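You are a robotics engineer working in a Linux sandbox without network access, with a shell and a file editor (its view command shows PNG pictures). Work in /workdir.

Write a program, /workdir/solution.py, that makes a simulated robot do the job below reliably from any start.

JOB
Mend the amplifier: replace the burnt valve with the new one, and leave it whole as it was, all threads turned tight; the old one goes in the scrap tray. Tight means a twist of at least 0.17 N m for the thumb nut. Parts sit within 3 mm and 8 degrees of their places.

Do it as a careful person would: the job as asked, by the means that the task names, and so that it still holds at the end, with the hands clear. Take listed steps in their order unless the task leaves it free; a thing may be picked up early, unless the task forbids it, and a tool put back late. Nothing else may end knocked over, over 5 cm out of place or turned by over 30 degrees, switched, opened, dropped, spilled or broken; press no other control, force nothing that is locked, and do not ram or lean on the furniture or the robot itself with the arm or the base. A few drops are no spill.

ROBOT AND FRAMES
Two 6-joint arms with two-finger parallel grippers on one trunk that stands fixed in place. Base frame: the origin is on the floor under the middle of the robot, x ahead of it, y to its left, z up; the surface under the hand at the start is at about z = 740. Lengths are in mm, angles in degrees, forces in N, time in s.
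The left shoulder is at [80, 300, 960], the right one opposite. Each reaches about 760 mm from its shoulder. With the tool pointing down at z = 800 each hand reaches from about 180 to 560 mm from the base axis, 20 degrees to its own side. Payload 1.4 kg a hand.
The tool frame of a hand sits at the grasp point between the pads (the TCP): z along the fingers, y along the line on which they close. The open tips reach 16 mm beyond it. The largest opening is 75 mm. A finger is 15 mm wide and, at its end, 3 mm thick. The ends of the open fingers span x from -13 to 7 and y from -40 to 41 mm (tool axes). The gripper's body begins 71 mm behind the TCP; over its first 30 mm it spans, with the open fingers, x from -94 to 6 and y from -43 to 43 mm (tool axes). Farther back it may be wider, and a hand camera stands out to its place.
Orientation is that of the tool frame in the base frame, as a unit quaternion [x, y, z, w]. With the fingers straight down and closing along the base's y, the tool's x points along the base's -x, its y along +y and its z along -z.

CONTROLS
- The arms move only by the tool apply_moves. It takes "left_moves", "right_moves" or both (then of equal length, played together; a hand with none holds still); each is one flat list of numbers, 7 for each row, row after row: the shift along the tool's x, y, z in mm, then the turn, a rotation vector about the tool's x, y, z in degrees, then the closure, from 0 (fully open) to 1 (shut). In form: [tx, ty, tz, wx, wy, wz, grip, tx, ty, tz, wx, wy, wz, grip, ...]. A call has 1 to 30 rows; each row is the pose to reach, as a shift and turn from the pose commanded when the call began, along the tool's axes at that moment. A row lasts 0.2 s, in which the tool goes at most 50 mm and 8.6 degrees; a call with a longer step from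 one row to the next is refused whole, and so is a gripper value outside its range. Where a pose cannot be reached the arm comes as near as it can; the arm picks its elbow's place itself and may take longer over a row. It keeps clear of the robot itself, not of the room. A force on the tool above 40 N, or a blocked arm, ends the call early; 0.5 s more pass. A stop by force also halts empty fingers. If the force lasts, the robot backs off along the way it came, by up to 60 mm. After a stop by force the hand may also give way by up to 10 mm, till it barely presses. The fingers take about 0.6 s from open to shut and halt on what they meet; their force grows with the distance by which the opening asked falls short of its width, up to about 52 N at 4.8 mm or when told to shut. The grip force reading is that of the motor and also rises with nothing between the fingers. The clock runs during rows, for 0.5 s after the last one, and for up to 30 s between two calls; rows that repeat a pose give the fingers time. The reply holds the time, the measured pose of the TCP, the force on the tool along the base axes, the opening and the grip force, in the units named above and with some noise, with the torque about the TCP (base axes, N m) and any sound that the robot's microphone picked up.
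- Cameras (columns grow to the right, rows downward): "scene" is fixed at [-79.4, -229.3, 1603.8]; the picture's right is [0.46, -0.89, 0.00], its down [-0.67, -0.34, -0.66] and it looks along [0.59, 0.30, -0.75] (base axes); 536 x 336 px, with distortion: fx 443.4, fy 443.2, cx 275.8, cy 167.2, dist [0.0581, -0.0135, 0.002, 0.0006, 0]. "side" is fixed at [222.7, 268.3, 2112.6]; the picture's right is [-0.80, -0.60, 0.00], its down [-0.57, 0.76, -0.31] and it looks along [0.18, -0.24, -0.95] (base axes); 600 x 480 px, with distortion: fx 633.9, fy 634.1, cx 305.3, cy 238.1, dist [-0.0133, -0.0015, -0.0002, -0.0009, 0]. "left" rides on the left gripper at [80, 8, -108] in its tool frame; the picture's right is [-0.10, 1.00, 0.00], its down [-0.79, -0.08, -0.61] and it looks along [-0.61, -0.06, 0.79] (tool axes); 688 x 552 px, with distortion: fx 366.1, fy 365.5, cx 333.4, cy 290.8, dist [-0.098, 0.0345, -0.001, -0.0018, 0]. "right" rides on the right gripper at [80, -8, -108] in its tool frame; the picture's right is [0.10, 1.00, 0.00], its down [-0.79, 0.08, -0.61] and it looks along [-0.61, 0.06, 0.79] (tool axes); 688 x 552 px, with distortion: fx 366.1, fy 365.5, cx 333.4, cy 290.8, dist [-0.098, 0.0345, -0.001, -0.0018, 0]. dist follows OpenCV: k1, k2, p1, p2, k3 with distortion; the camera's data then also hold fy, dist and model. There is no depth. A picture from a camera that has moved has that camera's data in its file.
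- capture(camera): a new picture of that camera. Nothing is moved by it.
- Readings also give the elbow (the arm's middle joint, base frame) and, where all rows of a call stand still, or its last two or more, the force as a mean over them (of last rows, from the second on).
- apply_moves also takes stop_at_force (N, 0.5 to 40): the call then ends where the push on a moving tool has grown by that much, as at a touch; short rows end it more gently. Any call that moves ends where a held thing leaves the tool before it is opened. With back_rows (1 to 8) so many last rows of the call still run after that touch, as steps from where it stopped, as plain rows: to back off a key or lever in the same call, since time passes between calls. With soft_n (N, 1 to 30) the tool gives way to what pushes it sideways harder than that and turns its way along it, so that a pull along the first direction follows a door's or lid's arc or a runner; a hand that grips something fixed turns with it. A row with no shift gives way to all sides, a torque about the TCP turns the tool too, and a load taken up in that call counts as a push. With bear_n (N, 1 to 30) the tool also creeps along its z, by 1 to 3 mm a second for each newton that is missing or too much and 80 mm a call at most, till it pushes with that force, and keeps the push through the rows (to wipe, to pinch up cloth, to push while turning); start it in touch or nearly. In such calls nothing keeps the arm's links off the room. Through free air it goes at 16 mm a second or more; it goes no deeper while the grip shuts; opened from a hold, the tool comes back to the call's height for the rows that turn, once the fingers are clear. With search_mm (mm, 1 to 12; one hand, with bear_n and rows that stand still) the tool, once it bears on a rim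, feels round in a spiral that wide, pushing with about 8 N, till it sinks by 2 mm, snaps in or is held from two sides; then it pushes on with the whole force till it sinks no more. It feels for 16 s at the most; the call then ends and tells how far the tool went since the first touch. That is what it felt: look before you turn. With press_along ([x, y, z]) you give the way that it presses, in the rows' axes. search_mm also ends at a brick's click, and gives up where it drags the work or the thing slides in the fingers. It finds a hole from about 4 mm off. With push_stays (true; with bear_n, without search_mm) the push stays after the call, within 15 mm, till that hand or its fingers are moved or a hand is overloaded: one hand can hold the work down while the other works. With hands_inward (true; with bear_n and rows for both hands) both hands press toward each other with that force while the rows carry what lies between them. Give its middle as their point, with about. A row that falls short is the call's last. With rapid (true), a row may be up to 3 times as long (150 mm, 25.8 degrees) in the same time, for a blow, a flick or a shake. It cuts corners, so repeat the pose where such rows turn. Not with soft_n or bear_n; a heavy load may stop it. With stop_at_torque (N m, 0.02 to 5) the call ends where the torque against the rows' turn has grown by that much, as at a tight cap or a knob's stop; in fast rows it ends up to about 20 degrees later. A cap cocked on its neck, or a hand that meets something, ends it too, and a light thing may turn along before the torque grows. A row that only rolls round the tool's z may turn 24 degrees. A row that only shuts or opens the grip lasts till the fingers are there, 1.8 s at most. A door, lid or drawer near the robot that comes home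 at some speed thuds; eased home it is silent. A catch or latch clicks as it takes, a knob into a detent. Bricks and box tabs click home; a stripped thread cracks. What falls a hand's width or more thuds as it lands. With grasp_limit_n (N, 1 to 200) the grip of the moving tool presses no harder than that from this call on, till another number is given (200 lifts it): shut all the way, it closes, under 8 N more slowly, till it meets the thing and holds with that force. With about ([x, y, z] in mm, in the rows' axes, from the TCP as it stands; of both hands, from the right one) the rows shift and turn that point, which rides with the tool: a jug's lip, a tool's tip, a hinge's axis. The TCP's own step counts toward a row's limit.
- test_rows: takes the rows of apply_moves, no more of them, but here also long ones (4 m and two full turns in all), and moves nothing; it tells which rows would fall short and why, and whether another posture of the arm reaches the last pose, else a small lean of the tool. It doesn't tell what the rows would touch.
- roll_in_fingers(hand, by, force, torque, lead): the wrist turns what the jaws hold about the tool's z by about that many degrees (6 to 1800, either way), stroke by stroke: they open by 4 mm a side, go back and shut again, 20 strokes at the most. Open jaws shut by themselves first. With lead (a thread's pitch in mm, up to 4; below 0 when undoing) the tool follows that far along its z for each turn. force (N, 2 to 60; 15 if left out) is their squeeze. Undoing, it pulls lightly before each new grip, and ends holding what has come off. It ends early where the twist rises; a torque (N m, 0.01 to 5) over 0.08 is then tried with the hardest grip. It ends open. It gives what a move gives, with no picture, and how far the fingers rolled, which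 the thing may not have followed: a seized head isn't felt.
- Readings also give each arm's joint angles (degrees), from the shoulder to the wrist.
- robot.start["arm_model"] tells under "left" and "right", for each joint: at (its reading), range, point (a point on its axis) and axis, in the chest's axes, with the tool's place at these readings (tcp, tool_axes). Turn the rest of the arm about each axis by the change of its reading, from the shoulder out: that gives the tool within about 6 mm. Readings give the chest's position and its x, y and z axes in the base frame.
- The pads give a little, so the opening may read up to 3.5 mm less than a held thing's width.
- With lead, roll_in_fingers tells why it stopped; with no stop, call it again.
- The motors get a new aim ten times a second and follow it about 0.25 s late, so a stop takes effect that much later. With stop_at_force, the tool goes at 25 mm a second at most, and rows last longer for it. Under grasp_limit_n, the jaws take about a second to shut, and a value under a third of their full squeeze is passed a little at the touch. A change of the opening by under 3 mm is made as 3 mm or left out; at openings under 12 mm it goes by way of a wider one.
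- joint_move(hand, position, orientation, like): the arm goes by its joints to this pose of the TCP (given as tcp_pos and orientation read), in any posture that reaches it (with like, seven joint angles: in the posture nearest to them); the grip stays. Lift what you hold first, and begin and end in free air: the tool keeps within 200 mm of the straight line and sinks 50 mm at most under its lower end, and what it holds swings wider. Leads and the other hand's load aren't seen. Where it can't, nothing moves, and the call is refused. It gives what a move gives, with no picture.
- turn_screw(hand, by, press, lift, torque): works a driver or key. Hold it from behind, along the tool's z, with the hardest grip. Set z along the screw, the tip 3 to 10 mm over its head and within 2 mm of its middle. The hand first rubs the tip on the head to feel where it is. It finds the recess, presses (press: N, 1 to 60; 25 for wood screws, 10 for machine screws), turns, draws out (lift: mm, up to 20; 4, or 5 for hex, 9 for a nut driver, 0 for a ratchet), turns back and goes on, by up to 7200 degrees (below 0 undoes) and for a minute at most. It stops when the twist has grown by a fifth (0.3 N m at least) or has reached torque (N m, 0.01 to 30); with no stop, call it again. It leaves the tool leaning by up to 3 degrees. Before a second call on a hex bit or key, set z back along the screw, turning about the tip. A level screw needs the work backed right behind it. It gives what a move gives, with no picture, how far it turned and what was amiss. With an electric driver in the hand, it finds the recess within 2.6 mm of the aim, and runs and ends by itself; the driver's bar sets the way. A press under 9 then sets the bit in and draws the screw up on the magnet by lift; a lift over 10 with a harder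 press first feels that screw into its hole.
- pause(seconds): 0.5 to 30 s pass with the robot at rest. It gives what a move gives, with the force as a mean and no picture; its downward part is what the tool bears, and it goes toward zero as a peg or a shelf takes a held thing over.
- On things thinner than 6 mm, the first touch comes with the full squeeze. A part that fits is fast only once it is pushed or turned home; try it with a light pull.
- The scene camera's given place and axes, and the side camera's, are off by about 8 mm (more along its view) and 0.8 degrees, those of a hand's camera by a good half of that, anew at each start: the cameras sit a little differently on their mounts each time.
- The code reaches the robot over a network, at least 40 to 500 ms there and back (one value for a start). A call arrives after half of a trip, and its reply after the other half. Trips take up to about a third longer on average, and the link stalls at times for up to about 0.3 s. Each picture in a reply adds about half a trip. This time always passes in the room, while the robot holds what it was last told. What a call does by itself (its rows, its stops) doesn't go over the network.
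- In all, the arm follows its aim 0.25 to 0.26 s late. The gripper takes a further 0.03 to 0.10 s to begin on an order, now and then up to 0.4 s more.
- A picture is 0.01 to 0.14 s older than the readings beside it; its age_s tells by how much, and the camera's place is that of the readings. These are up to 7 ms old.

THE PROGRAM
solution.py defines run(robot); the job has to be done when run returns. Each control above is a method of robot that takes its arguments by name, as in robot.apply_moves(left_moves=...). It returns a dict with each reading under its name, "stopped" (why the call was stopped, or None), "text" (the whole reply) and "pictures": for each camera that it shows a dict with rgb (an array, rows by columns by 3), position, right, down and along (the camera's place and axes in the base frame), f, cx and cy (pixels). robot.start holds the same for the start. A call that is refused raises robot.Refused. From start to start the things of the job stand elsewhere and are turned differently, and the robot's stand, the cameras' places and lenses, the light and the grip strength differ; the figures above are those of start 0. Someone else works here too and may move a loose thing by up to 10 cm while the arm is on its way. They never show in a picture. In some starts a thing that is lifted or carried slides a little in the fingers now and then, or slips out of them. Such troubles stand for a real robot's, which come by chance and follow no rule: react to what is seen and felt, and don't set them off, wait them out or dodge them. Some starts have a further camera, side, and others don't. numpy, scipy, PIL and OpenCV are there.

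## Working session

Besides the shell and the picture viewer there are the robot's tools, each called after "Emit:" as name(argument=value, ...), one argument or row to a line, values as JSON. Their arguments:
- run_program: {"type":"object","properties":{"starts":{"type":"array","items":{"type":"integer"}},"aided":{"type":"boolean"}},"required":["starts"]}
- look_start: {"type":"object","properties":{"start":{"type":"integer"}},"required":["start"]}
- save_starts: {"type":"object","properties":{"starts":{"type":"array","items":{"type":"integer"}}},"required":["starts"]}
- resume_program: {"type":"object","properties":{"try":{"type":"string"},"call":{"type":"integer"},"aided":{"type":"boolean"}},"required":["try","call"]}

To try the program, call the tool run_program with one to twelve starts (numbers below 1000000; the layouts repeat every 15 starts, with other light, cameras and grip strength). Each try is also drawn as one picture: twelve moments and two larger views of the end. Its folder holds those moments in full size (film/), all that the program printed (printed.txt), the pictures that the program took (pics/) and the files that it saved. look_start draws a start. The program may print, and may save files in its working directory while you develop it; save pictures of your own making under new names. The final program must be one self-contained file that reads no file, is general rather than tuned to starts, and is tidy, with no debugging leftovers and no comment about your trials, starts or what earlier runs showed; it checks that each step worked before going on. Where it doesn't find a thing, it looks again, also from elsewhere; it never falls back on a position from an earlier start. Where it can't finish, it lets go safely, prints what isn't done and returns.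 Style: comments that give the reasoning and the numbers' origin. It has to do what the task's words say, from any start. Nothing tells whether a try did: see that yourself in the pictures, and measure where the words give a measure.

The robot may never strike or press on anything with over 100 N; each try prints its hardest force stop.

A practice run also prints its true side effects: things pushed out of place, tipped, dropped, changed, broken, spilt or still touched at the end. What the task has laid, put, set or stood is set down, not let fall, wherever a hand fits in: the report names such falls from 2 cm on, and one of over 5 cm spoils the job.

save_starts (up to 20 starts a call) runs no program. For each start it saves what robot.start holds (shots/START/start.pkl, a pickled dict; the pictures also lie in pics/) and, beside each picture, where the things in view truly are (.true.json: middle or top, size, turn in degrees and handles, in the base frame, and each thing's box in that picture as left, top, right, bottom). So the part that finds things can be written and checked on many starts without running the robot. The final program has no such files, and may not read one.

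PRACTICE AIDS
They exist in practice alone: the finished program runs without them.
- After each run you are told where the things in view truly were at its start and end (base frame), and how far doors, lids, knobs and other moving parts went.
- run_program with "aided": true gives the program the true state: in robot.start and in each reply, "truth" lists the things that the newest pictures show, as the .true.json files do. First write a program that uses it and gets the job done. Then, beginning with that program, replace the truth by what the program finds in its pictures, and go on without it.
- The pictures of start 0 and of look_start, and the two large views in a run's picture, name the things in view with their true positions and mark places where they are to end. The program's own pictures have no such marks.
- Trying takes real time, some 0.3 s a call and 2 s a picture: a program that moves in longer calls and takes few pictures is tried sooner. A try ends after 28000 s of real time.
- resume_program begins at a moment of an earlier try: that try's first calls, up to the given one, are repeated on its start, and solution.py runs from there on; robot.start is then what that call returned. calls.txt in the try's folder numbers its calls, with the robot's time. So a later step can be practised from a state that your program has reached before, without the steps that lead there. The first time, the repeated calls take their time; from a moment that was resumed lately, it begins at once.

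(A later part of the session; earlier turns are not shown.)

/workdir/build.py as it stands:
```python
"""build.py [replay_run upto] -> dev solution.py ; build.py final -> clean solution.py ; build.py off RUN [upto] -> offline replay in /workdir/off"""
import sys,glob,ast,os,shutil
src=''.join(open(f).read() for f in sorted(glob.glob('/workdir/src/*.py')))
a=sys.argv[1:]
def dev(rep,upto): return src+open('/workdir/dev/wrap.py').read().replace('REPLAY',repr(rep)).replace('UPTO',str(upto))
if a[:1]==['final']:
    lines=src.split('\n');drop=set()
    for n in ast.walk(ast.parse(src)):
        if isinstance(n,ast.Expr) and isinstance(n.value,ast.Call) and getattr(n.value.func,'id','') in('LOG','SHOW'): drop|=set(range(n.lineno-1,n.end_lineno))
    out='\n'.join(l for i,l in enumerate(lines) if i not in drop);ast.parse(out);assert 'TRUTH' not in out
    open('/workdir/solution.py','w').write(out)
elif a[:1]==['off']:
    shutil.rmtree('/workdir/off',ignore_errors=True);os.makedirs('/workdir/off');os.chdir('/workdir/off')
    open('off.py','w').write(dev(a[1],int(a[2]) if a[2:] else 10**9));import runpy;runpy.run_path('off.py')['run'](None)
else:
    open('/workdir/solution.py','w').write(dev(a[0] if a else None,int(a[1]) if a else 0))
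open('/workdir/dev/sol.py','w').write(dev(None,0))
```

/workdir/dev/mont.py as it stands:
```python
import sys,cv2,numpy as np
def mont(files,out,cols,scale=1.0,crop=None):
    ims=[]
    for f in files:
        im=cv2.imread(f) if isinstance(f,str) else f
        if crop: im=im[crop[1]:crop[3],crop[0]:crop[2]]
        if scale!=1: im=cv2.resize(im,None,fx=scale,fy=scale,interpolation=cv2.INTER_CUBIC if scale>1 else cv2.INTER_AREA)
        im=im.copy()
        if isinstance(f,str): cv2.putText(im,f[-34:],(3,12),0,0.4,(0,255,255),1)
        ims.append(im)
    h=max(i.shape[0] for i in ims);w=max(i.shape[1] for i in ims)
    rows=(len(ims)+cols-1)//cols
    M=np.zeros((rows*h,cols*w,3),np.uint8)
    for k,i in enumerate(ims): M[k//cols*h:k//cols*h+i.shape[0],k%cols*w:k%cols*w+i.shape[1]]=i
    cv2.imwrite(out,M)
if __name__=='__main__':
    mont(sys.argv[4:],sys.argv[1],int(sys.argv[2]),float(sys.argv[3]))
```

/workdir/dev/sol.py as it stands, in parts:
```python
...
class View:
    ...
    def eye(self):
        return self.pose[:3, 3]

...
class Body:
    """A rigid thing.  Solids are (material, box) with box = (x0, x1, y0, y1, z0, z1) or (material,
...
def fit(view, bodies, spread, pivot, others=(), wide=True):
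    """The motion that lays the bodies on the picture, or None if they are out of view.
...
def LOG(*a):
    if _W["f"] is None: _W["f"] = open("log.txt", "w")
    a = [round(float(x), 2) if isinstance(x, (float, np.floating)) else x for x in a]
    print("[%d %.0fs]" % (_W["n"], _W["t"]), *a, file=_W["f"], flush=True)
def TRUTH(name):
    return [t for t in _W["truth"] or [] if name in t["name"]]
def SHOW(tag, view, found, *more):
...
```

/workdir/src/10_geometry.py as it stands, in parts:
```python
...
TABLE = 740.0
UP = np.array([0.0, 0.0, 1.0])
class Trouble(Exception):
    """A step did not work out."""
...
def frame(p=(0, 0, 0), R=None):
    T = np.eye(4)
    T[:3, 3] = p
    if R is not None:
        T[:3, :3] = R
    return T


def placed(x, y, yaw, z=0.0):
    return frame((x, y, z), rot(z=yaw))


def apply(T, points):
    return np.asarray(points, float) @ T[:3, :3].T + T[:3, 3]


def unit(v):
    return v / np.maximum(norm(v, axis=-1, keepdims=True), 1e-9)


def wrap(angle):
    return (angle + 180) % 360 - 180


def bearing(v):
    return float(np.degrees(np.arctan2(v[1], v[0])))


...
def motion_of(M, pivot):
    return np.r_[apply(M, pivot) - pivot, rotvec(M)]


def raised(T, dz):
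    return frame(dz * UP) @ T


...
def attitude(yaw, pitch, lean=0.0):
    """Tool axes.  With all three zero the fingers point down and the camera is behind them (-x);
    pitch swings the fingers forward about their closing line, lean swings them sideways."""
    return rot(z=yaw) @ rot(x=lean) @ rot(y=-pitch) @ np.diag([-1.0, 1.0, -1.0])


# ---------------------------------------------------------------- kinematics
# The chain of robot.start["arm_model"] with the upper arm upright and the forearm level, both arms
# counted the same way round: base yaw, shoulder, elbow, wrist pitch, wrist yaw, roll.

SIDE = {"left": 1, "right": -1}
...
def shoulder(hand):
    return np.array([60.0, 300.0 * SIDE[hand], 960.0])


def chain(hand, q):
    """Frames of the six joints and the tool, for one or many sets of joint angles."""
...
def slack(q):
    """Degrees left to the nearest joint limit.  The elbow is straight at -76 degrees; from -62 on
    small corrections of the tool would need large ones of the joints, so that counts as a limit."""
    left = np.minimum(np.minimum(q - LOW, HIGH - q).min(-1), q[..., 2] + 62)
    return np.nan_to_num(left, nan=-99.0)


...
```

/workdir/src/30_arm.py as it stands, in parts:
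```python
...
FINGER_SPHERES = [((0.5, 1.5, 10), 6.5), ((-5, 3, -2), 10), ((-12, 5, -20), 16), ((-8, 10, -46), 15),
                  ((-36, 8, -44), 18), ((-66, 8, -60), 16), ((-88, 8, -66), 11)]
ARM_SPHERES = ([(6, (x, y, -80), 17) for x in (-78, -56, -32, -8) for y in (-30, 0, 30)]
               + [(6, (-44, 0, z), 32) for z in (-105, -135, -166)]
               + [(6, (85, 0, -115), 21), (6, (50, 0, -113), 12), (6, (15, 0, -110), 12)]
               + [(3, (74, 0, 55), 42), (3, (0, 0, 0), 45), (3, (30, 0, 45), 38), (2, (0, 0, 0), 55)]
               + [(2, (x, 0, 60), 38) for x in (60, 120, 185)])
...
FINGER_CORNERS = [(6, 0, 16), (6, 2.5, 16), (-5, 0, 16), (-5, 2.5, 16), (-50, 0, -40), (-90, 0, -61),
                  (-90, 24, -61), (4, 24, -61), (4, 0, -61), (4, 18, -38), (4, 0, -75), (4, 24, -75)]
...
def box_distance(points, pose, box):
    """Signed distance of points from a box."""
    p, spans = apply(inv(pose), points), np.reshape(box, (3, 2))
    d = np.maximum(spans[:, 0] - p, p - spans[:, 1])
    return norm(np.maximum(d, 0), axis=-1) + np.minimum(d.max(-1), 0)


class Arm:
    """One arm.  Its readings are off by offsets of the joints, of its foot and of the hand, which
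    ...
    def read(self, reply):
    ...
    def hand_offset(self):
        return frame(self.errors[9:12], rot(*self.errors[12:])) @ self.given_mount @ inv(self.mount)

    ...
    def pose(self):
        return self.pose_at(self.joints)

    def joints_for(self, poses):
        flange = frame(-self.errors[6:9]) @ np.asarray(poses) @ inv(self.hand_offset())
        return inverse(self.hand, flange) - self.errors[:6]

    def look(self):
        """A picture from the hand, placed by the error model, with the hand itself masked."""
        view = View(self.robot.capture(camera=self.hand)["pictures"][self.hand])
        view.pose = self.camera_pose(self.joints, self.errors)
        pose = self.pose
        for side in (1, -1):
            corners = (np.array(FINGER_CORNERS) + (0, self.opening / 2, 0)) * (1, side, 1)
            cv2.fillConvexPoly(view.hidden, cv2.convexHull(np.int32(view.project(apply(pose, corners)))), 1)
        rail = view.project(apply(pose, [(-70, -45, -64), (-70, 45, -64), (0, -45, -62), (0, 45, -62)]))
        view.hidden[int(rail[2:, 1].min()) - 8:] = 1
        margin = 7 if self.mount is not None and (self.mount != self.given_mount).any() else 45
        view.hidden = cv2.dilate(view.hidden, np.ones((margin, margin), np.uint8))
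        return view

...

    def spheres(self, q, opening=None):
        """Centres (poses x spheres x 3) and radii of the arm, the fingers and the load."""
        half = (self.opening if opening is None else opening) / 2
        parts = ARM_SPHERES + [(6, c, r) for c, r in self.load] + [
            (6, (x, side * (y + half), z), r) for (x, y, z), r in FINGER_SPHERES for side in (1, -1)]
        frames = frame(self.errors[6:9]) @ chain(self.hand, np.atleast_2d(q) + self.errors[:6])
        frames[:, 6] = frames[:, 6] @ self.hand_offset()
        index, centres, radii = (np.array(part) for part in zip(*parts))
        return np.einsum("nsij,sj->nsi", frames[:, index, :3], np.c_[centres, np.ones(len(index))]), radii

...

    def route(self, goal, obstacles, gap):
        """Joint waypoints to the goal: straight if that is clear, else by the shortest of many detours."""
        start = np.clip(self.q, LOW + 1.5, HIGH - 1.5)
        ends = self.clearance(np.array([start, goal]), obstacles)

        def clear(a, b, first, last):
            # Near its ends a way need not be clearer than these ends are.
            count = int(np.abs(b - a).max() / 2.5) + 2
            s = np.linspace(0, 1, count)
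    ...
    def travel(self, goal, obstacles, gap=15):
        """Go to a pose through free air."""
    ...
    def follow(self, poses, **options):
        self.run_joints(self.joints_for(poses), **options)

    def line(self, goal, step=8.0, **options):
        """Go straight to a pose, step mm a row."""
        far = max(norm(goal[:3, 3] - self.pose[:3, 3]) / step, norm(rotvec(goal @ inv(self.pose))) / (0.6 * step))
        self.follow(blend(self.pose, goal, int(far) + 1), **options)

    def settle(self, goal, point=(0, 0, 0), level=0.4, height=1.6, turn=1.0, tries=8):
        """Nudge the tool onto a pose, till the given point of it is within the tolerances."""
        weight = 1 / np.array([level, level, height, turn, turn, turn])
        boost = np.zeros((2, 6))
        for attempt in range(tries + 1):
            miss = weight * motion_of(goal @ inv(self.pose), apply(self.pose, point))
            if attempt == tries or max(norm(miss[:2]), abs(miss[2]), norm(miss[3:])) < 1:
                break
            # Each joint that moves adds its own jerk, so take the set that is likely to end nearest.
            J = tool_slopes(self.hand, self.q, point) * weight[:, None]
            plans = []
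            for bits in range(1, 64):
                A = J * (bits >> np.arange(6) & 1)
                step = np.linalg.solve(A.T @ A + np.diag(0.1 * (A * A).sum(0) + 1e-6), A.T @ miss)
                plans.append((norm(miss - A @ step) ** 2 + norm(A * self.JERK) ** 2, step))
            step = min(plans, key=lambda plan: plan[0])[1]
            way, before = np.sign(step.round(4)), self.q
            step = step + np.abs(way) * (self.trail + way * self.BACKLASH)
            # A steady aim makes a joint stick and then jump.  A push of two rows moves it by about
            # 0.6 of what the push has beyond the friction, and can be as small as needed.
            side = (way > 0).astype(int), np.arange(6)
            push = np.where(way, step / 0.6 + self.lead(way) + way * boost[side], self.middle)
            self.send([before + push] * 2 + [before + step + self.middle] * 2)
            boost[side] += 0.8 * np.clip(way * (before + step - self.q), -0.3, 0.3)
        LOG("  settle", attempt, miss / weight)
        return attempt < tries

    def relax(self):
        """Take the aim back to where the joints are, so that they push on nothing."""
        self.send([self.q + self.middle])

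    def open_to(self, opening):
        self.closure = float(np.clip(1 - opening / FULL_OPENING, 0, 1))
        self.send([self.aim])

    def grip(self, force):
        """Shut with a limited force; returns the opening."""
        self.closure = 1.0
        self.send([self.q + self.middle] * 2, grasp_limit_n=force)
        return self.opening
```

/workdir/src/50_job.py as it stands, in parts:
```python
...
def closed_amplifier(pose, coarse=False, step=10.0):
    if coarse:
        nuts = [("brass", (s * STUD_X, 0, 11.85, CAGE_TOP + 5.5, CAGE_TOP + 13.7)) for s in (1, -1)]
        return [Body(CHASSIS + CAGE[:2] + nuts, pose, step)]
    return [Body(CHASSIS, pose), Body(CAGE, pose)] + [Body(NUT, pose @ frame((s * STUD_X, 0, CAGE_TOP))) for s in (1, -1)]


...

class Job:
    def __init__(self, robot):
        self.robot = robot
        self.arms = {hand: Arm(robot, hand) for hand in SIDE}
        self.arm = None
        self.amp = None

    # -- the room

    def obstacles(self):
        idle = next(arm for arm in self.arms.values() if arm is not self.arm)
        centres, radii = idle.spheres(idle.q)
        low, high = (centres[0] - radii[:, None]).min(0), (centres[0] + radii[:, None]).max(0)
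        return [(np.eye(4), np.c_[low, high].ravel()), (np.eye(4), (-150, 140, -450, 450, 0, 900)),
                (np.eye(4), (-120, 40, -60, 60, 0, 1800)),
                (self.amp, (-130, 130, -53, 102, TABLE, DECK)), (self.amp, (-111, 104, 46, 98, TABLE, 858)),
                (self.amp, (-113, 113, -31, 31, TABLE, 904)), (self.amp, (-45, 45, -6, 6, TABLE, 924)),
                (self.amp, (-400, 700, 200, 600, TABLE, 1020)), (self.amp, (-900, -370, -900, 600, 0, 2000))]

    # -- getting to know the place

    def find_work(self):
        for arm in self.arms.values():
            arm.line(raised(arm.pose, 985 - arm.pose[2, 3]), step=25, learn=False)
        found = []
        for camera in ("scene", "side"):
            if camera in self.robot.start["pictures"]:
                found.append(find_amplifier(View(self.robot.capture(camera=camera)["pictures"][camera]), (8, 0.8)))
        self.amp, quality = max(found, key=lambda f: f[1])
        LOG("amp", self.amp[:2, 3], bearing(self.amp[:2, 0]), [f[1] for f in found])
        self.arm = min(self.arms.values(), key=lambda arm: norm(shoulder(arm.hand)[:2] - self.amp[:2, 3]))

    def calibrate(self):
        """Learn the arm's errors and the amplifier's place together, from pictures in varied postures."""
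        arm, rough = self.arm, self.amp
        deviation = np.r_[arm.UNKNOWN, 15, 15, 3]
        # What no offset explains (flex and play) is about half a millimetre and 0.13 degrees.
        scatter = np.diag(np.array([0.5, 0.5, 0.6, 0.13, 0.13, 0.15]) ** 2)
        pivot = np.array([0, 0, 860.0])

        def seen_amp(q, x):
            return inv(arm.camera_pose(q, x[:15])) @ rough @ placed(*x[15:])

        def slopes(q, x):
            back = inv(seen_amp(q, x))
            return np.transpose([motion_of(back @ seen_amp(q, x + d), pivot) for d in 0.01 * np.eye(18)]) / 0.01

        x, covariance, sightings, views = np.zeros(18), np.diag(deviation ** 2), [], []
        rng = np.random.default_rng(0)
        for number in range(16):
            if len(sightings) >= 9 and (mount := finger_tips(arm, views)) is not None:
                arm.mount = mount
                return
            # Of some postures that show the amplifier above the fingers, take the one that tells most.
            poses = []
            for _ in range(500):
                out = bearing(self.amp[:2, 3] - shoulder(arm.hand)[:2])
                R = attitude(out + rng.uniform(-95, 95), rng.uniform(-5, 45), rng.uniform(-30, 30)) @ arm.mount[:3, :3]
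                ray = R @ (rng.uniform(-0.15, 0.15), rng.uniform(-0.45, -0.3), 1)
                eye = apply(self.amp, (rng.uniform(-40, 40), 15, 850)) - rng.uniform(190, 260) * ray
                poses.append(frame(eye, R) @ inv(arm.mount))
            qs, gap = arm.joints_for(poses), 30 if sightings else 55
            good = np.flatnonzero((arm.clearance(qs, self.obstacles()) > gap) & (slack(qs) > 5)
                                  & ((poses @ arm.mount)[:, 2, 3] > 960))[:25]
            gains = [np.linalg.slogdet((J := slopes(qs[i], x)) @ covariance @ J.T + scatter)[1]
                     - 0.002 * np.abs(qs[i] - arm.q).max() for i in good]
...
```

```bash
cd /workdir
python3 - <<'E'
s=open('/workdir/src/30_arm.py').read()
a=s.index("    def spheres(");b=s.index("    def route(")
s=s[:a]+'''    def spheres(self, q, opening=None, load=None):
        """Centres (poses x spheres x 3) and radii of the fingers, the arm and the load."""
        half = (self.opening if opening is None else opening) / 2
        parts = [(6, (x, side * (y + half), z), r) for (x, y, z), r in FINGER_SPHERES for side in (1, -1)]
        parts += ARM_SPHERES + [(6, c, r) for c, r in (self.load if load is None else load)]
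        frames = frame(self.errors[6:9]) @ chain(self.hand, np.atleast_2d(q) + self.errors[:6])
        frames[:, 6] = frames[:, 6] @ self.hand_offset()
        index, centres, radii = (np.array(part) for part in zip(*parts))
        return np.einsum("nsij,sj->nsi", frames[:, index, :3], np.c_[centres, np.ones(len(index))]), radii

    def clearance(self, q, obstacles, opening=None, load=None, tips=0.0):
        """Least gap to the obstacles (pose, box) and the table for each set of joint angles.
        tips is added to the gaps of the finger tips, which have to come nearer than the rest."""
        q = np.atleast_2d(q)
        gaps, reached = np.full(len(q), -99.0), slack(q) > 1
        if reached.any():
            centres, radii = self.spheres(q[reached], opening, load)
            radii[:4] -= tips
            near = [box_distance(centres, pose, box) for pose, box in obstacles] + [centres[..., 2] - TABLE]
            gaps[reached] = (np.min(near, 0) - radii).min(1)
        return gaps

    def merit(self, poses, obstacles, opening, load=()):
        """How good poses are to work in: 0 at 8 mm from obstacles or 3 degrees from a joint's limit,
        1 with room to spare.  The result has the shape in which the poses are arranged."""
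        q = self.joints_for(poses).reshape(-1, 6)
        gap = self.clearance(q, obstacles, opening, list(load), tips=9)
        return np.minimum(np.minimum((gap - 8) / 12, (slack(q) - 3) / 10), 1).reshape(np.shape(poses)[:-2])

'''+s[b:]
s=s.replace('''    def settle(self''','''    def approach(self, goal, point=(0, 0, 0), **tolerances):
        """Go straight to a pose near other things.  On a long way the joints may run some
        millimetres past their aim, so the last 6 mm are a move of their own."""
        way = goal[:3, 3] - self.pose[:3, 3]
        if norm(way) > 9:
            self.line(frame(-6 * unit(way)) @ goal)
        self.line(goal, step=2)
        return self.settle(goal, point, **tolerances)

    def settle(self''')
s=s.replace("corners = (np.array(FINGER_CORNERS) + (0, self.opening / 2, 0)) * (1, side, 1)","corners = (np.array(FINGER_CORNERS) + (0, self.opening / 2 + self.closure * 1.5, 0)) * (1, side, 1)")
s=s.replace("margin = 7 if self.mount is not None and (self.mount != self.given_mount).any() else 45","margin = 7 if (self.mount != self.given_mount).any() else 45")
open('/workdir/src/30_arm.py','w').write(s)

s=open('/workdir/src/10_geometry.py').read()
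s=s.replace('''

# ---------------------------------------------------------------- kinematics''','''

def tool_at(place, R, point=(0, 0, 0)):
    """The tool's pose that brings the given point of it to a place."""
    return frame(place - R @ point, R)


# ---------------------------------------------------------------- kinematics''')
open('/workdir/src/10_geometry.py','w').write(s)
E
cat > src/40_parts.py <<'E'

# ---------------------------------------------------------------- the parts
# The amplifier's frame: origin on the floor under the middle socket, x to the right as one faces the
# knobs, y to the back.  All sizes were measured in hand-camera pictures.

DECK = 796.0
STUD_X = 101.0
STUD_TOP = 905.0
CHASSIS = [("red", (-130, 130, -38, 102, 748, 794)), ("cream", (-122.5, 122.5, -38.5, -38, 751.5, 791)),
           ("dark", (-111, -33.3, 58, 86, DECK, 857.5)), ("dark", (40.3, 104, 58, 86, DECK, 845.5)),
           ("steel", (4, 72, 14.8, DECK, 846)),
           (None, (-102, -42, 46, 98, DECK, 850)), (None, (48, 96, 46, 98, DECK, 840)),
           (None, (0, 20, -53, -38, 765, 785)), (None, (48, 68, -53, -38, 765, 785))]
STUDS = [("steel", (s * STUD_X, 0, 3, DECK, STUD_TOP)) for s in (1, -1)]
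# Flat tops of the transformers, where the nuts wait.
NUT_RESTS = [(-95, 72, 857.5), (-49, 72, 857.5), (55, 72, 845.5), (90, 72, 845.5)]
# The cage's frame is the amplifier's when it is in place.
CAGE_TOP = 890.0
HANDLE = np.array([0, 0, 918.0])
CAGE = ([("dark", (-113, 113, -31, 31, DECK, CAGE_TOP)), (None, (-45, 45, -5.5, 5.5, CAGE_TOP, 924))]
        + [("slot", (s * x - 1.8, s * x + 1.8, -19, 19, CAGE_TOP, CAGE_TOP + 0.1))
           for s in (-1, 1) for x in (4, 12, 20, 28, 52, 60, 68, 76, 84)])
CAGE_SPHERES = [((x, y, z), 14) for x in np.linspace(-103, 103, 8) for y in (-20, 20) for z in (808, 843, 880)]
# A nut's frame is at the foot of its hub.
NUT = [("brass", (0, 0, 11.85, 5.5, 13.7)), ("slot", (0, 0, 3.2, 13.7, 13.8))]
NUT_HEAD = np.array([0, 0, 10.5])


class Thing(Body):
    """A body that the arm has to keep clear of.  spheres stand for it while it is carried."""

    def __init__(self, solids, pose, spheres=(), step=3.0):
        super().__init__(solids, pose, step)
        self.spheres = spheres

    def boxes(self):
        sizes = [size for material, size in self.solids if material != "slot"]
        return [(self.pose, s if len(s) == 6 else (s[0] - s[2], s[0] + s[2], s[1] - s[2], s[1] + s[2], s[3], s[4]))
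                for s in sizes]

    def load(self, grasp):
        """Its spheres in the tool frame; grasp is its pose there."""
        return [(apply(grasp, centre), radius) for centre, radius in self.spheres]


def a_nut(pose):
    return Thing(NUT, pose, [((0, 0, 9), 12)], step=1.5)
E
python3 - <<'E'
s=open('/workdir/src/50_job.py').read()
a=s.index("class Job:");b=s.index("    # -- getting to know the place")
s=s[:a]+'''class Job:
    def __init__(self, robot):
        self.robot = robot
        self.arms = {hand: Arm(robot, hand) for hand in SIDE}
        self.arm = None
        self.amp = None
        self.things = []
        self.held, self.grasp = None, None    # the thing in the hand and its pose in the tool frame

    # -- the room

    def obstacles(self, *but):
        idle = next(arm for arm in self.arms.values() if arm is not self.arm)
        centres, radii = idle.spheres(idle.q)
        low, high = (centres[0] - radii[:, None]).min(0), (centres[0] + radii[:, None]).max(0)
        boxes = [(np.eye(4), np.c_[low, high].ravel()), (np.eye(4), (-150, 140, -450, 450, 0, 900)),
                 (np.eye(4), (-120, 40, -60, 60, 0, 1800)),
                 (self.amp, (-400, 700, 200, 600, TABLE, 1020)), (self.amp, (-900, -400, -900, 600, 0, 2000))]
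        if not self.things:
            boxes.append((self.amp, (-130, 130, -53, 102, TABLE, 915)))
        return boxes + [box for thing in self.things if thing not in (self.held, *but) for box in thing.boxes()]

    def outward(self, place):
        return bearing(place[:2] - shoulder(self.arm.hand)[:2])

    def look(self):
        if self.held:
            self.held.pose = self.arm.pose @ self.grasp
        return self.arm.look()

    def match(self, view, things, spread, pivot, least=12):
        """The motion that lays the things on the picture, or None if they don't fit it."""
        found = fit(view, things, spread, pivot, [thing for thing in self.things if thing not in things])
        LOG("  match", found and (round(found.quality, 2), round(found.support), motion_of(found.motion, np.array(pivot))))
        SHOW("match", view, found)
        return found.motion if found and found.quality > 0.3 and found.support > least else None

    def take(self, thing):
        self.held, self.grasp = thing, inv(self.arm.pose) @ thing.pose
        self.arm.load = thing.load(self.grasp)

    def let_go(self, opening):
        self.held.pose = self.arm.pose @ self.grasp
        self.arm.relax()
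        self.arm.open_to(opening)
        self.held, self.arm.load = None, []

    def rise(self, height):
        self.arm.line(raised(self.arm.pose, height), learn=False)

'''+s[b:]
s=s.replace('''                arm.mount = mount
                return
''','''                arm.mount = mount
                self.chassis = Thing(CHASSIS + STUDS, self.amp)
                self.cage = Thing(CAGE, self.amp, CAGE_SPHERES)
                self.nuts = [a_nut(self.amp @ frame((side * STUD_X, 0, CAGE_TOP))) for side in (1, -1)]
                self.things = [self.chassis, self.cage, *self.nuts]
                return
''')
s=s.replace('''    return [Body(CHASSIS, pose), Body(CAGE, pose)] + [Body(NUT, pose @ frame((s * STUD_X, 0, CAGE_TOP))) for s in (1, -1)]''',
'''    return [Body(CHASSIS, pose), Body(CAGE, pose)] + [Body(NUT[:1], pose @ frame((s * STUD_X, 0, CAGE_TOP))) for s in (1, -1)]''')
open('/workdir/src/50_job.py','w').write(s)
E
cat > src/60_nuts.py <<'E'

    # -- the nuts
    # The far nut is out of reach with the fingers straight down, so they are pitched forward and the
    # hand swings about the stud in strokes.

    NUT_POINT = np.array([-0.5, 0, 10])    # between the tips, which then stay 2.5 mm above the cage
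    NUT_PITCH = 20
    NUT_OPENING = 36
    NUT_FORCE = 25

    def nut_hold(self, head, yaw):
        return tool_at(head, attitude(self.outward(head) + yaw, self.NUT_PITCH), self.NUT_POINT)

    def swing(self, head):
        """Half the widest stroke that the joints allow."""
        for half in range(90, 20, -5):
            poses = [self.nut_hold(head + dz * UP, yaw) for yaw in np.linspace(-half, half, 9) for dz in (0, 35)]
            if slack(self.arm.joints_for(poses)).min() > 4:
                return half
        raise Trouble("a nut is out of reach")

    def sweep(self, head, start, end, lift):
        """Poses of a stroke; lift gives the height over the head for each share of it."""
        shares = np.linspace(0, 1, int(abs(end - start) / 7.5) + 2)[1:]
        return [self.nut_hold(head + lift(s) * UP, start + s * (end - start)) for s in shares]

    def unscrew(self, nut):
        arm = self.arm
        head = apply(nut.pose, NUT_HEAD)
        half = self.swing(head)
        arm.travel(self.nut_hold(head + 35 * UP, -half), self.obstacles())
        arm.open_to(self.NUT_OPENING)
        shift = self.match(self.look(), [self.cage, nut], [1.2, 1.2, 1.2, 0.2, 0.2, 0.2], head)
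        head = head if shift is None else apply(shift, head)
        arm.approach(self.nut_hold(head, -half), self.NUT_POINT, level=1.5, turn=3)
        # The thread has a pitch of 1 mm and lets go after a little over six turns.
        for _ in range(9 * 180 // half):
            if abs(arm.grip(self.NUT_FORCE) - 23) > 2.5:
                raise Trouble("the fingers missed a nut")
            # Each stroke ends with a pull of 9 mm: on its thread the nut lets the hand follow by 3.
            pull = [self.nut_hold(head + dz * UP, half) for dz in (3, 6, 9)]
            arm.follow(self.sweep(head, -half, half, lambda s: 0) + pull, learn=False)
            head = head + half / 180 * UP
            LOG("stroke", apply(arm.pose, self.NUT_POINT) - head, arm.opening)
            if apply(arm.pose, self.NUT_POINT)[2] > head[2] + 5:
                nut.pose = frame(apply(arm.pose, self.NUT_POINT) - NUT_HEAD)
                self.take(nut)
                self.rise(20)
                return
            arm.open_to(self.NUT_OPENING)
            arm.follow(self.sweep(head, half, -half, lambda s: min(4, 20 * (1 - s))))
            arm.settle(self.nut_hold(head, -half), self.NUT_POINT, level=2, height=2, turn=3, tries=3)
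        raise Trouble("a nut doesn't come off")

    def check_grasp(self, spread, pivot):
        """Measure how the held thing lies in the fingers."""
        thing = self.held
        view = self.look()
        shift = self.match(view, [thing], spread, apply(thing.pose, pivot))
        if shift is None:
            raise Trouble("the thing is not in the fingers as it should be")
        thing.pose = shift @ thing.pose
        self.take(thing)
        return view

    def park_nut(self, nut):
        arm = self.arm
        self.check_grasp([1.5, 1.5, 1.5, 2, 2, 0], NUT_HEAD)
        places = [p for p in apply(self.amp, NUT_RESTS)
                  if all(norm(p - other.pose[:3, 3]) > 40 for other in self.nuts if other is not nut)]
        own = bearing(self.grasp[0, 1::-1] * (1, 1))
        poses = np.array([[placed(*p[:2], yaw, p[2] + dz) @ inv(self.grasp) for dz in (0, 30)]
                          for p in places for yaw in range(0, 360, 10)])
        merit = arm.merit(poses, self.obstacles(), self.NUT_OPENING).min(1)
        best = np.argmax(merit - norm(arm.joints_for(poses[:, 0]) - arm.q, axis=1).clip(0, 999) / 2000 * (merit > 0)
                         if False else np.nan_to_num(merit - norm(arm.joints_for(poses[:, 0]) - arm.q, axis=1) / 2000, nan=-9))
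        LOG("park", merit[best], apply(inv(self.amp), poses[best, 0, :3, 3]))
        down, above = poses[best]
        arm.travel(above, self.obstacles())
        arm.approach(raised(down, 5), self.NUT_POINT, level=0.8)
        arm.line(raised(down, -3), step=1.5, learn=False)
        LOG("set down", motion_of(arm.pose @ inv(down), down[:3, 3]))
        self.let_go(self.NUT_OPENING)
        self.rise(30)
        shift = self.match(self.look(), [nut], [2, 2, 1, 0, 0, 0], apply(nut.pose, NUT_HEAD))
        LOG([(t["centre"], t["yaw"], t["tilt"]) for t in TRUTH("nut")])

    # -- the cage

    def lift_cage(self):
        arm, cage = self.arm, self.cage
        yaw = bearing(cage.pose[:2, 0])
        rng = np.random.default_rng(0)
        tilts = np.c_[rng.choice([0, 180], 400), rng.uniform(-10, 50, 400), rng.uniform(-35, 35, 400)]
        holds = np.array([tool_at(HANDLE, attitude(*tilt), (-2, 0, 6)) for tilt in tilts])
        merit = np.array([arm.merit(raised(cage.pose, dz) @ holds, self.obstacles(cage), 30) for dz in (0, 60, 125)]).min(0)
        merit -= norm(tilts[:, 1:] * (1, 1.5), axis=1) / 150
        spots = [placed(*apply(self.amp, (x, y, 0))[:2], a, TABLE - DECK) for x in range(-150, 200, 25) for y in range(-250, -100, 20) for a in yaw + np.arange(-60, 61, 15)]
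        for i in np.argsort(-merit)[:10]:
            hold = holds[i]
            load = cage.load(inv(hold))
            good = arm.merit(np.array([[raised(s, dz) @ hold for dz in (25, 100, 180)] for s in spots]), self.obstacles(cage), 30, load).min(1)
            room = np.array([min(box_distance(apply(s, [c for c, _ in CAGE_SPHERES]), *b).min() for b in self.obstacles(cage)) for s in spots])
            score = good + np.minimum(room, 90) / 60
            LOG("cage", tilts[i], merit[i], good.max(), score.max())
            if good[score.argmax()] > 0:
                break
        spot = spots[score.argmax()]
        LOG("spot", apply(inv(self.amp), spot[:3, 3]), wrap(bearing(spot[:2, 0]) - yaw))
        arm.travel(cage.pose @ hold @ frame((0, 0, -45)), self.obstacles())
        arm.open_to(34)
        shift = self.match(self.look(), [cage], [1.5, 1.5, 1.2, 0.2, 0.2, 0.6], apply(cage.pose, HANDLE))
        cage.pose = shift @ cage.pose
        arm.approach(cage.pose @ hold, level=0.8)
        LOG("grip", arm.grip(50))
        self.take(cage)
        home = arm.pose
        for dz in (10, 30, 70, 125):
            arm.line(raised(home, dz), step=5, learn=False)
            LOG("lift", motion_of(arm.pose @ inv(home), home[:3, 3]), arm.opening, arm.reply[arm.hand + "_contact_force"])
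            self.check_grasp([1.5, 1.5, 1.5, 2, 2, 1], HANDLE)
            LOG([(t["centre"], t["yaw"], t["tilt"]) for t in TRUTH("cage")])
        down = spot @ inv(self.grasp)
        arm.line(raised(down, arm.pose[2, 3] - down[2, 3]), step=15, learn=False)
        arm.line(raised(down, 25), step=15, learn=False)
        self.check_grasp([1.5, 1.5, 1.5, 2, 2, 1], HANDLE)
        down = spot @ inv(self.grasp)
        arm.line(raised(down, -4), step=3, learn=False)
        LOG("set down", motion_of(arm.pose @ inv(down), down[:3, 3]))
        self.let_go(34)
        arm.line(arm.pose @ frame((0, 0, -45)), learn=False)
        self.match(self.look(), [cage], [3, 3, 1.5, 0.5, 0.5, 2], apply(cage.pose, HANDLE))
        LOG([(t["centre"], t["yaw"], t["tilt"]) for t in TRUTH("cage")])
E
cat > src/90_run.py <<'E'


def run(robot):
    job = Job(robot)
    job.find_work()
    job.calibrate()
    job.arm.look()
    import pickle
    for t in {0: [(414, -79, 50), (660, -9, 80)], 1: [(363, 336, 50), (587, 348, 80)]}[int(job.arm.hand == "left")]:
        job.things.append(Thing([(None, (t[0], t[1], t[2], TABLE, 772))], np.eye(4)))
    job.things.append(Thing([(None, (-175, -30, 35, TABLE, 772))], job.amp))
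    for nut in job.nuts:
        job.unscrew(nut)
        job.park_nut(nut)
    job.lift_cage()
E
python3 build.py
```

```text
(no output)
```

Emit:
run_program(
  starts=[0,3],
  aided=true,
)

```text
start 0: the program ran to its end; ended at 564 s after 229 calls; force stops 0; side effects: amp cage is still touched; amp cage does not stay where it was left; picture: runs/012_start0/film.png
truly, at the start (base frame, mm): valve cage middle [425.0, -170.0, 860.0], turned -135.0 degrees; preamp valve middle [467.0, -128.0, 821.0], turned -135.0 degrees; new valve middle [414.0, -79.0, 755.0], turned 144.0 degrees; rectifier valve middle [383.0, -213.0, 826.0], turned -135.0 degrees; thumb nut middle [496.0, -99.0, 897.0], turned -135.0 degrees; thumb nut middle [354.0, -242.0, 897.0], turned -135.0 degrees; burnt valve middle [425.0, -170.0, 831.0], turned -135.0 degrees; amp scrap top [660.0, -9.0, 744.0], turned 168.0 degrees; amplifier chassis middle [448.0, -193.0, 822.0], turned -135.0 degrees; amplifier tone knob middle [352.0, -180.0, 775.0], turned to -135.0 degrees (shut -135.0, open 135.0); red bar magnet middle [319.0, -401.0, 752.0], turned -135.0 degrees; blue bar magnet middle [349.0, -431.0, 752.0], turned -135.0 degrees; brass base plate middle [270.0, -352.0, 760.0], turned -135.0 degrees; amplifier volume knob middle [386.0, -146.0, 775.0], turned to -135.0 degrees (shut -135.0, open 135.0); bass pickup cover middle [395.0, -482.0, 750.0], turned -135.0 degrees; cream bobbin middle [163.0, -441.0, 746.0], turned -135.0 degrees
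truly, at the end (base frame, mm): valve cage middle [270.0, -18.0, 819.0], turned -90.0 degrees; preamp valve middle [467.0, -128.0, 821.0], turned -135.0 degrees; new valve middle [414.0, -79.0, 755.0], turned 144.0 degrees; rectifier valve middle [383.0, -213.0, 826.0], turned -135.0 degrees; thumb nut middle [543.0, -154.0, 865.0], turned 167.0 degrees; thumb nut middle [412.0, -285.0, 853.0], turned -91.0 degrees; burnt valve middle [425.0, -170.0, 831.0], turned -135.0 degrees; amp scrap top [660.0, -9.0, 744.0], turned 168.0 degrees; amplifier volume knob middle [386.0, -146.0, 775.0], turned to -135.0 degrees (shut -135.0, open 135.0); amplifier tone knob middle [352.0, -180.0, 775.0], turned to -135.0 degrees (shut -135.0, open 135.0); amplifier chassis middle [448.0, -193.0, 822.0], turned -135.0 degrees; brass base plate middle [270.0, -352.0, 760.0], turned -135.0 degrees; red bar magnet middle [319.0, -401.0, 752.0], turned -135.0 degrees; scrap tray middle [660.0, -9.0, 753.0], turned 168.0 degrees; blue bar magnet middle [349.0, -431.0, 752.0], turned -135.0 degrees
truly, parts that move: amplifier tone knob turns from -135 (shut) to 135 (open) degrees: -135 at the start, -135 to -135 on the way, -135 at the end; amplifier volume knob turns from -135 (shut) to 135 (open) degrees: -135 at the start, -135 to -135 on the way, -135 at the end
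Traceback (most recent call last):
  File "solution.py", line 1206, in run
    try: _run(r)
         ~~~~^^^
  File "solution.py", line 1154, in run
    job.lift_cage()
    ~~~~~~~~~~~~~^^
  File "solution.py", line 1132, in lift_cage
    self.check_grasp([1.5, 1.5, 1.5, 2, 2, 1], HANDLE)
    ~~~~~~~~~~~~~~~~^^^^^^^^^^^^^^^^^^^^^^^^^^^^^^^^^^
  File "solution.py", line 1067, in check_grasp
    raise Trouble("the thing is not in the fingers as it should be")
<run_path>.Trouble: the thing is not in the fingers as it should be

start 3: the program ran to its end; ended at 297 s after 109 calls; force stops 0; side effects: amp nut1 is still touched; picture: runs/012_start3/film.png
truly, at the start (base frame, mm): valve cage middle [471.0, 130.0, 860.0], turned -90.0 degrees; preamp valve middle [471.0, 190.0, 821.0], turned -90.0 degrees; new valve middle [363.0, 336.0, 755.0], turned -65.0 degrees; rectifier valve middle [471.0, 70.0, 826.0], turned -90.0 degrees; thumb nut middle [471.0, 231.0, 897.0], turned -90.0 degrees; thumb nut middle [471.0, 29.0, 897.0], turned -90.0 degrees; burnt valve middle [471.0, 130.0, 831.0], turned -90.0 degrees; amp scrap top [587.0, 348.0, 744.0], turned -104.0 degrees; black bobbin middle [477.0, -364.0, 746.0], turned -90.0 degrees; cream bobbin middle [477.0, -246.0, 746.0], turned -90.0 degrees; amplifier volume knob middle [426.0, 120.0, 775.0], turned to -135.0 degrees (shut -135.0, open 135.0); amplifier chassis middle [503.0, 130.0, 822.0], turned -90.0 degrees; scrap tray middle [587.0, 348.0, 753.0], turned -104.0 degrees; brass base plate middle [490.0, -108.0, 760.0], turned -90.0 degrees; amplifier tone knob middle [426.0, 72.0, 775.0], turned to -135.0 degrees (shut -135.0, open 135.0); red bar magnet middle [559.0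, -108.0, 752.0], turned -90.0 degrees
truly, at the end (base frame, mm): valve cage middle [471.0, 130.0, 860.0], turned -90.0 degrees; preamp valve middle [471.0, 190.0, 821.0], turned -90.0 degrees; new valve middle [363.0, 336.0, 755.0], turned -65.0 degrees; rectifier valve middle [471.0, 70.0, 826.0], turned -90.0 degrees; thumb nut middle [471.0, 231.0, 897.0], turned -90.0 degrees; thumb nut middle [471.0, 30.0, 932.0], turned -46.0 degrees; burnt valve middle [471.0, 130.0, 831.0], turned -90.0 degrees; amp scrap top [587.0, 348.0, 744.0], turned -104.0 degrees; amplifier tone knob middle [426.0, 72.0, 775.0], turned to -135.0 degrees (shut -135.0, open 135.0); amplifier volume knob middle [426.0, 120.0, 775.0], turned to -135.0 degrees (shut -135.0, open 135.0); amplifier chassis middle [503.0, 130.0, 822.0], turned -90.0 degrees; brass base plate middle [490.0, -108.0, 760.0], turned -90.0 degrees; red bar magnet middle [559.0, -108.0, 752.0], turned -90.0 degrees; cream bobbin middle [477.0, -246.0, 746.0], turned -90.0 degrees; black bobbin middle [477.0, -364.0, 746.0], turned -90.0 degrees; blue bar magnet middle [601.0, -108.0, 752.0], turned -90.0 degrees
truly, parts that move: amplifier volume knob turns from -135 (shut) to 135 (open) degrees: -135 at the start, -135 to -135 on the way, -135 at the end; amplifier tone knob turns from -135 (shut) to 135 (open) degrees: -135 at the start, -135 to -135 on the way, -135 at the end
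Traceback (most recent call last):
  File "solution.py", line 1206, in run
    try: _run(r)
         ~~~~^^^
  File "solution.py", line 1153, in run
    job.park_nut(nut)
    ~~~~~~~~~~~~^^^^^
  File "solution.py", line 1074, in park_nut
    self.check_grasp([1.5, 1.5, 1.5, 2, 2, 0], NUT_HEAD)
    ~~~~~~~~~~~~~~~~^^^^^^^^^^^^^^^^^^^^^^^^^^^^^^^^^^^^
  File "solution.py", line 1067, in check_grasp
    raise Trouble("the thing is not in the fingers as it should be")
<run_path>.Trouble: the thing is not in the fingers as it should be
```

```bash
cd /workdir && for d in $(ls -d runs/* | tail -2); do echo $d; grep -v -e ' cal ' -e '    x ' -e 'settle 0' $d/log.txt | cut -c1-200 | head -120; done
```

```text
runs/012_start0
[4 4s] amp [ 447.37 -166.81] -134.37 [0.5052322920071205, 0.4841672453033013]
[27 53s] tips [221.51 225.75 442.81 244.25] [ 0.19 78.6   0.1 ] [-11.42   0.05  10.45] [-0.93 -0.1   0.91]
[32 60s]   match (0.53, 194, array([ 0.03, -0.03, -0.42, -0.1 ,  0.11,  0.12]))
[36 71s] stroke [-1.27 -0.38  0.56] 23.1
[41 86s] stroke [-1.64  0.88  0.91] 22.8
[46 102s] stroke [-1.68  0.77  0.92] 22.8
[51 117s] stroke [-1.54  0.33  0.99] 22.8
[56 133s] stroke [-2.09  0.75  0.72] 22.4
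[61 148s] stroke [-1.69 -0.2   0.36] 22.4
[65 163s] stroke [-1.4  -0.62  0.7 ] 22.4
[69 178s] stroke [-1.93  0.08  0.56] 22.4
[73 193s] stroke [-1.52 -0.91  1.32] 22.4
[78 209s] stroke [-1.62  0.17  0.96] 22.4
[82 224s] stroke [-1.53 -0.52  0.51] 22.4
[86 238s] stroke [-1.59 -0.47  0.94] 22.4
[90 253s] stroke [-0.99 -0.12  7.55] 22.4
[92 254s]   match (0.38, 32, array([-0.2 , -0.11, -0.39,  0.37, -0.05,  0.  ]))
[92 254s] park 0.44 [ 91.95  68.78 865.65]
[97 266s] set down [-0.58  0.11  0.31  0.04  0.05  0.03]
[101 270s]   match (0.44, 47, array([ 0.02, -0.02,  0.37,  0.  ,  0.  ,  0.  ]))
[101 270s] [([496.0, -99.0, 897.0], -135.0, 0), ([412.0, -285.0, 853.0], -91.0, 0)]
[104 273s]   match (0.53, 243, array([ 1.16, -0.55,  1.02, -0.  , -0.09,  0.03]))
[113 286s]   settle 7 [-0.18 -0.01  1.18  0.37  0.07  0.08]
[115 293s] stroke [-1.75  1.97 -0.07] 22.8
[118 301s]   settle 1 [ 0.42  0.36 -1.74 -0.32 -0.24  0.15]
[120 308s] stroke [-1.26  0.84  1.6 ] 22.4
[125 318s]   settle 3 [-0.19  0.18 -1.45 -0.13 -0.05  0.16]
[127 325s] stroke [-1.11  1.34  1.35] 22.0
[132 336s]   settle 3 [ 0.07 -0.27 -2.32 -0.24 -0.07  0.13]
[134 343s] stroke [-1.23  1.53  2.18] 22.0
[137 351s]   settle 1 [ 0.07  0.39 -1.91 -0.22 -0.16  0.18]
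[139 358s] stroke [-1.26  1.08  1.59] 22.4
[142 365s]   settle 1 [-0.77 -0.06 -1.88 -0.4   0.13  0.58]
[144 372s] stroke [-1.01  0.71  1.47] 22.8
[149 383s]   settle 3 [-0.05 -0.4  -2.4  -0.25  0.17  0.09]
[151 390s] stroke [-1.2   1.08  2.26] 23.1
[155 399s]   settle 2 [-0.33 -0.13 -1.76  0.2   0.15 -0.26]
[157 406s] stroke [-1.19  1.44  1.67] 22.8
[160 413s]   settle 1 [-0.52 -0.08 -0.96 -0.04 -0.01  0.03]
[162 420s] stroke [-1.25  1.47  1.73] 22.0
[167 431s]   settle 3 [-0.29  0.09 -1.71 -0.04  0.04 -0.06]
[169 437s] stroke [-1.13  0.8   1.63] 22.0
[174 448s]   settle 3 [-0.04 -0.14 -2.22 -0.4  -0.04  0.  ]
[176 455s] stroke [-1.13  1.02  1.88] 22.0
[180 464s]   settle 2 [-0.35 -0.21 -1.54  0.1  -0.07 -0.13]
[182 471s] stroke [-1.14  1.3   1.38] 22.4
[187 481s]   settle 3 [-0.09 -0.26 -2.47 -0.11  0.08  0.15]
[189 488s] stroke [-1.11  0.76  2.34] 22.8
[194 498s]   settle 3 [-0.25 -0.15 -0.57  0.17  0.03  0.03]
[196 505s] stroke [-1.19  1.29  0.4 ] 22.8
[199 513s]   settle 1 [-0.21  0.13 -1.31 -0.36  0.1   0.39]
[201 520s] stroke [-0.52  1.07 11.72] 23.1
[203 521s]   match (0.41, 36, array([ 0.09, -1.07, -0.79,  1.38,  0.18,  0.  ]))
[203 521s] park 0.46 [-94.25  69.49 878.06]
[208 532s] set down [ 0.4   0.37  1.78  0.07 -0.16 -0.07]
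[212 535s]   match (0.35, 42, array([-1.08,  0.32, -0.74,  0.  ,  0.  ,  0.  ]))
[212 535s] [([543.0, -154.0, 865.0], 167.0, 0), ([412.0, -285.0, 853.0], -91.0, 0)]
[212 535s] cage [180.    22.74  -3.57] 0.84 1.0 2.5
[212 535s] spot [  -0. -230.  -56.] 45.0
[215 540s]   match (0.59, 167, array([ 0.64, -0.48,  0.4 ,  0.09, -0.07, -0.1 ]))
[218 546s] grip 9.4
[219 547s] lift [-0.59 -0.21  3.73 -0.12  0.34 -0.  ] 9.4 [-0.3, -0.8, -6.7]
[220 547s]   match (0.61, 106, array([-0.15,  0.08, -0.32,  0.08,  0.03,  0.09]))
[220 547s] [([424.0, -171.0, 863.0], -135.0, 0)]
[221 549s] lift [-2.82 -1.   20.07 -0.55  1.55 -0.  ] 9.4 [0.0, -1.0, -6.2]
[222 549s]   match (0.56, 100, array([ 0.01,  0.04, -0.01,  0.04, -0.03,  0.  ]))
[222 549s] [([420.0, -172.0, 879.0], -135.0, 2)]
[223 553s] lift [-2.37 -0.65 55.86 -0.62  1.92  0.02] 9.4 [1.4, 1.5, -6.7]
[224 553s]   match (0.49, 89, array([-0.  , -0.  ,  0.01,  0.04, -0.12, -0.03]))
[224 553s] [([420.0, -172.0, 915.0], -135.0, 2)]
[225 557s] lift [ -4.43  -1.53 113.87  -0.83   2.38   0.01] 9.4 [-4.3, -2.8, -7.3]
[226 557s]   match (0.46, 93, array([-0.01,  0.05, -0.01,  0.04, -0.02,  0.04]))
[226 557s] [([417.0, -173.0, 974.0], -135.0, 2)]
[229 564s]   match (0.22, 45, array([ 4.39, -0.54,  0.26,  2.96, -6.15,  0.34]))
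[229 564s] Traceback (most recent call last):
  File "solution.py", line 1206, in run
    try: _run(r)
         ~~~~^^^
  File "solution.py", line 1154, in run
    job.lift_cage()
    ~~~~~~~~~~~~~^^
  File "solution.py", line 1132, in lift_cage
    self.check_grasp([1.5, 1.5, 1.5, 2, 2, 1], HANDLE)
    ~~~~~~~~~~~~~~~~^^^^^^^^^^^^^^^^^^^^^^^^^^^^^^^^^^
  File "solution.py", line 1067, in check_grasp
    raise Trouble("the thing is not in the fingers as it should be")
<run_path>.Trouble: the thing is not in the fingers as it should be

[229 564s] real time 306.79
runs/012_start3
[4 4s] amp [466.66 118.09] -90.08 [0.4311718164233189, 0.29155600639626145]
[26 59s] tips [236.21 263.25 434.51 247.5 ] [-0.13 78.6  -0.08] [ 2.14 -0.13  2.18] [ 0.19 -0.34  1.51]
[30 64s]   match (0.35, 103, array([ 0.46,  0.16,  1.31, -0.06,  0.01, -0.02]))
[37 76s]   settle 5 [-1.16  0.85  0.94 -0.34  0.53 -0.08]
[39 83s] stroke [-2.12 -0.98 -0.16] 22.6
[43 96s] stroke [-0.6  -0.24  1.98] 22.6
[47 109s] stroke [-1.81 -0.84  1.77] 22.9
[51 121s] stroke [-1.08 -0.42  2.47] 22.1
[55 134s] stroke [-1.49 -0.72  1.32] 22.9
[59 143s]   settle 2 [-0.37  0.16 -1.56 -0.1  -0.19  0.16]
[61 150s] stroke [-1.82 -1.06  3.32] 22.5
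[65 163s] stroke [-0.99 -0.64  2.73] 22.6
[69 176s] stroke [-1.57 -0.84  2.47] 22.9
[73 188s] stroke [-0.9  -0.64  2.32] 22.2
[77 201s] stroke [-1.45 -0.81  1.46] 22.9
[80 209s]   settle 1 [-0.04  0.48 -0.38 -0.06 -0.04 -0.36]
[82 216s] stroke [-1.62 -0.67  1.83] 22.5
[86 229s] stroke [-1.81 -0.99  2.23] 22.6
[90 242s] stroke [-1.33 -0.49  1.65] 22.9
[94 254s] stroke [-1.52 -1.    2.19] 22.2
[98 267s] stroke [-2.23 -0.94  0.93] 22.9
[102 280s] stroke [-1.67 -0.92  1.9 ] 22.6
[105 288s]   settle 1 [-1.15  0.47 -0.05 -0.15  0.13  0.19]
[107 294s] stroke [-1.26 -0.68  8.5 ] 22.5
[109 296s]   match (0.26, 21, array([ 0.19, -0.  ,  0.28,  0.11, -0.26,  0.  ]))
[109 296s] Traceback (most recent call last):
  File "solution.py", line 1206, in run
    try: _run(r)
         ~~~~^^^
  File "solution.py", line 1153, in run
    job.park_nut(nut)
    ~~~~~~~~~~~~^^^^^
  File "solution.py", line 1074, in park_nut
    self.check_grasp([1.5, 1.5, 1.5, 2, 2, 0], NUT_HEAD)
    ~~~~~~~~~~~~~~~~^^^^^^^^^^^^^^^^^^^^^^^^^^^^^^^^^^^^
  File "solution.py", line 1067, in check_grasp
    raise Trouble("the thing is not in the fingers as it should be")
<run_path>.Trouble: the thing is not in the fingers as it should be

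[109 296s] real time 158.11
```

```bash
cd /workdir && python3 dev/mont.py v/a.png 3 0.9 runs/012_start0/dbg/0092* runs/012_start0/dbg/0101* runs/012_start0/dbg/0215* runs/012_start0/dbg/0226* runs/012_start0/dbg/0229* runs/012_start3/dbg/0109*
```

```text
(no output)
```

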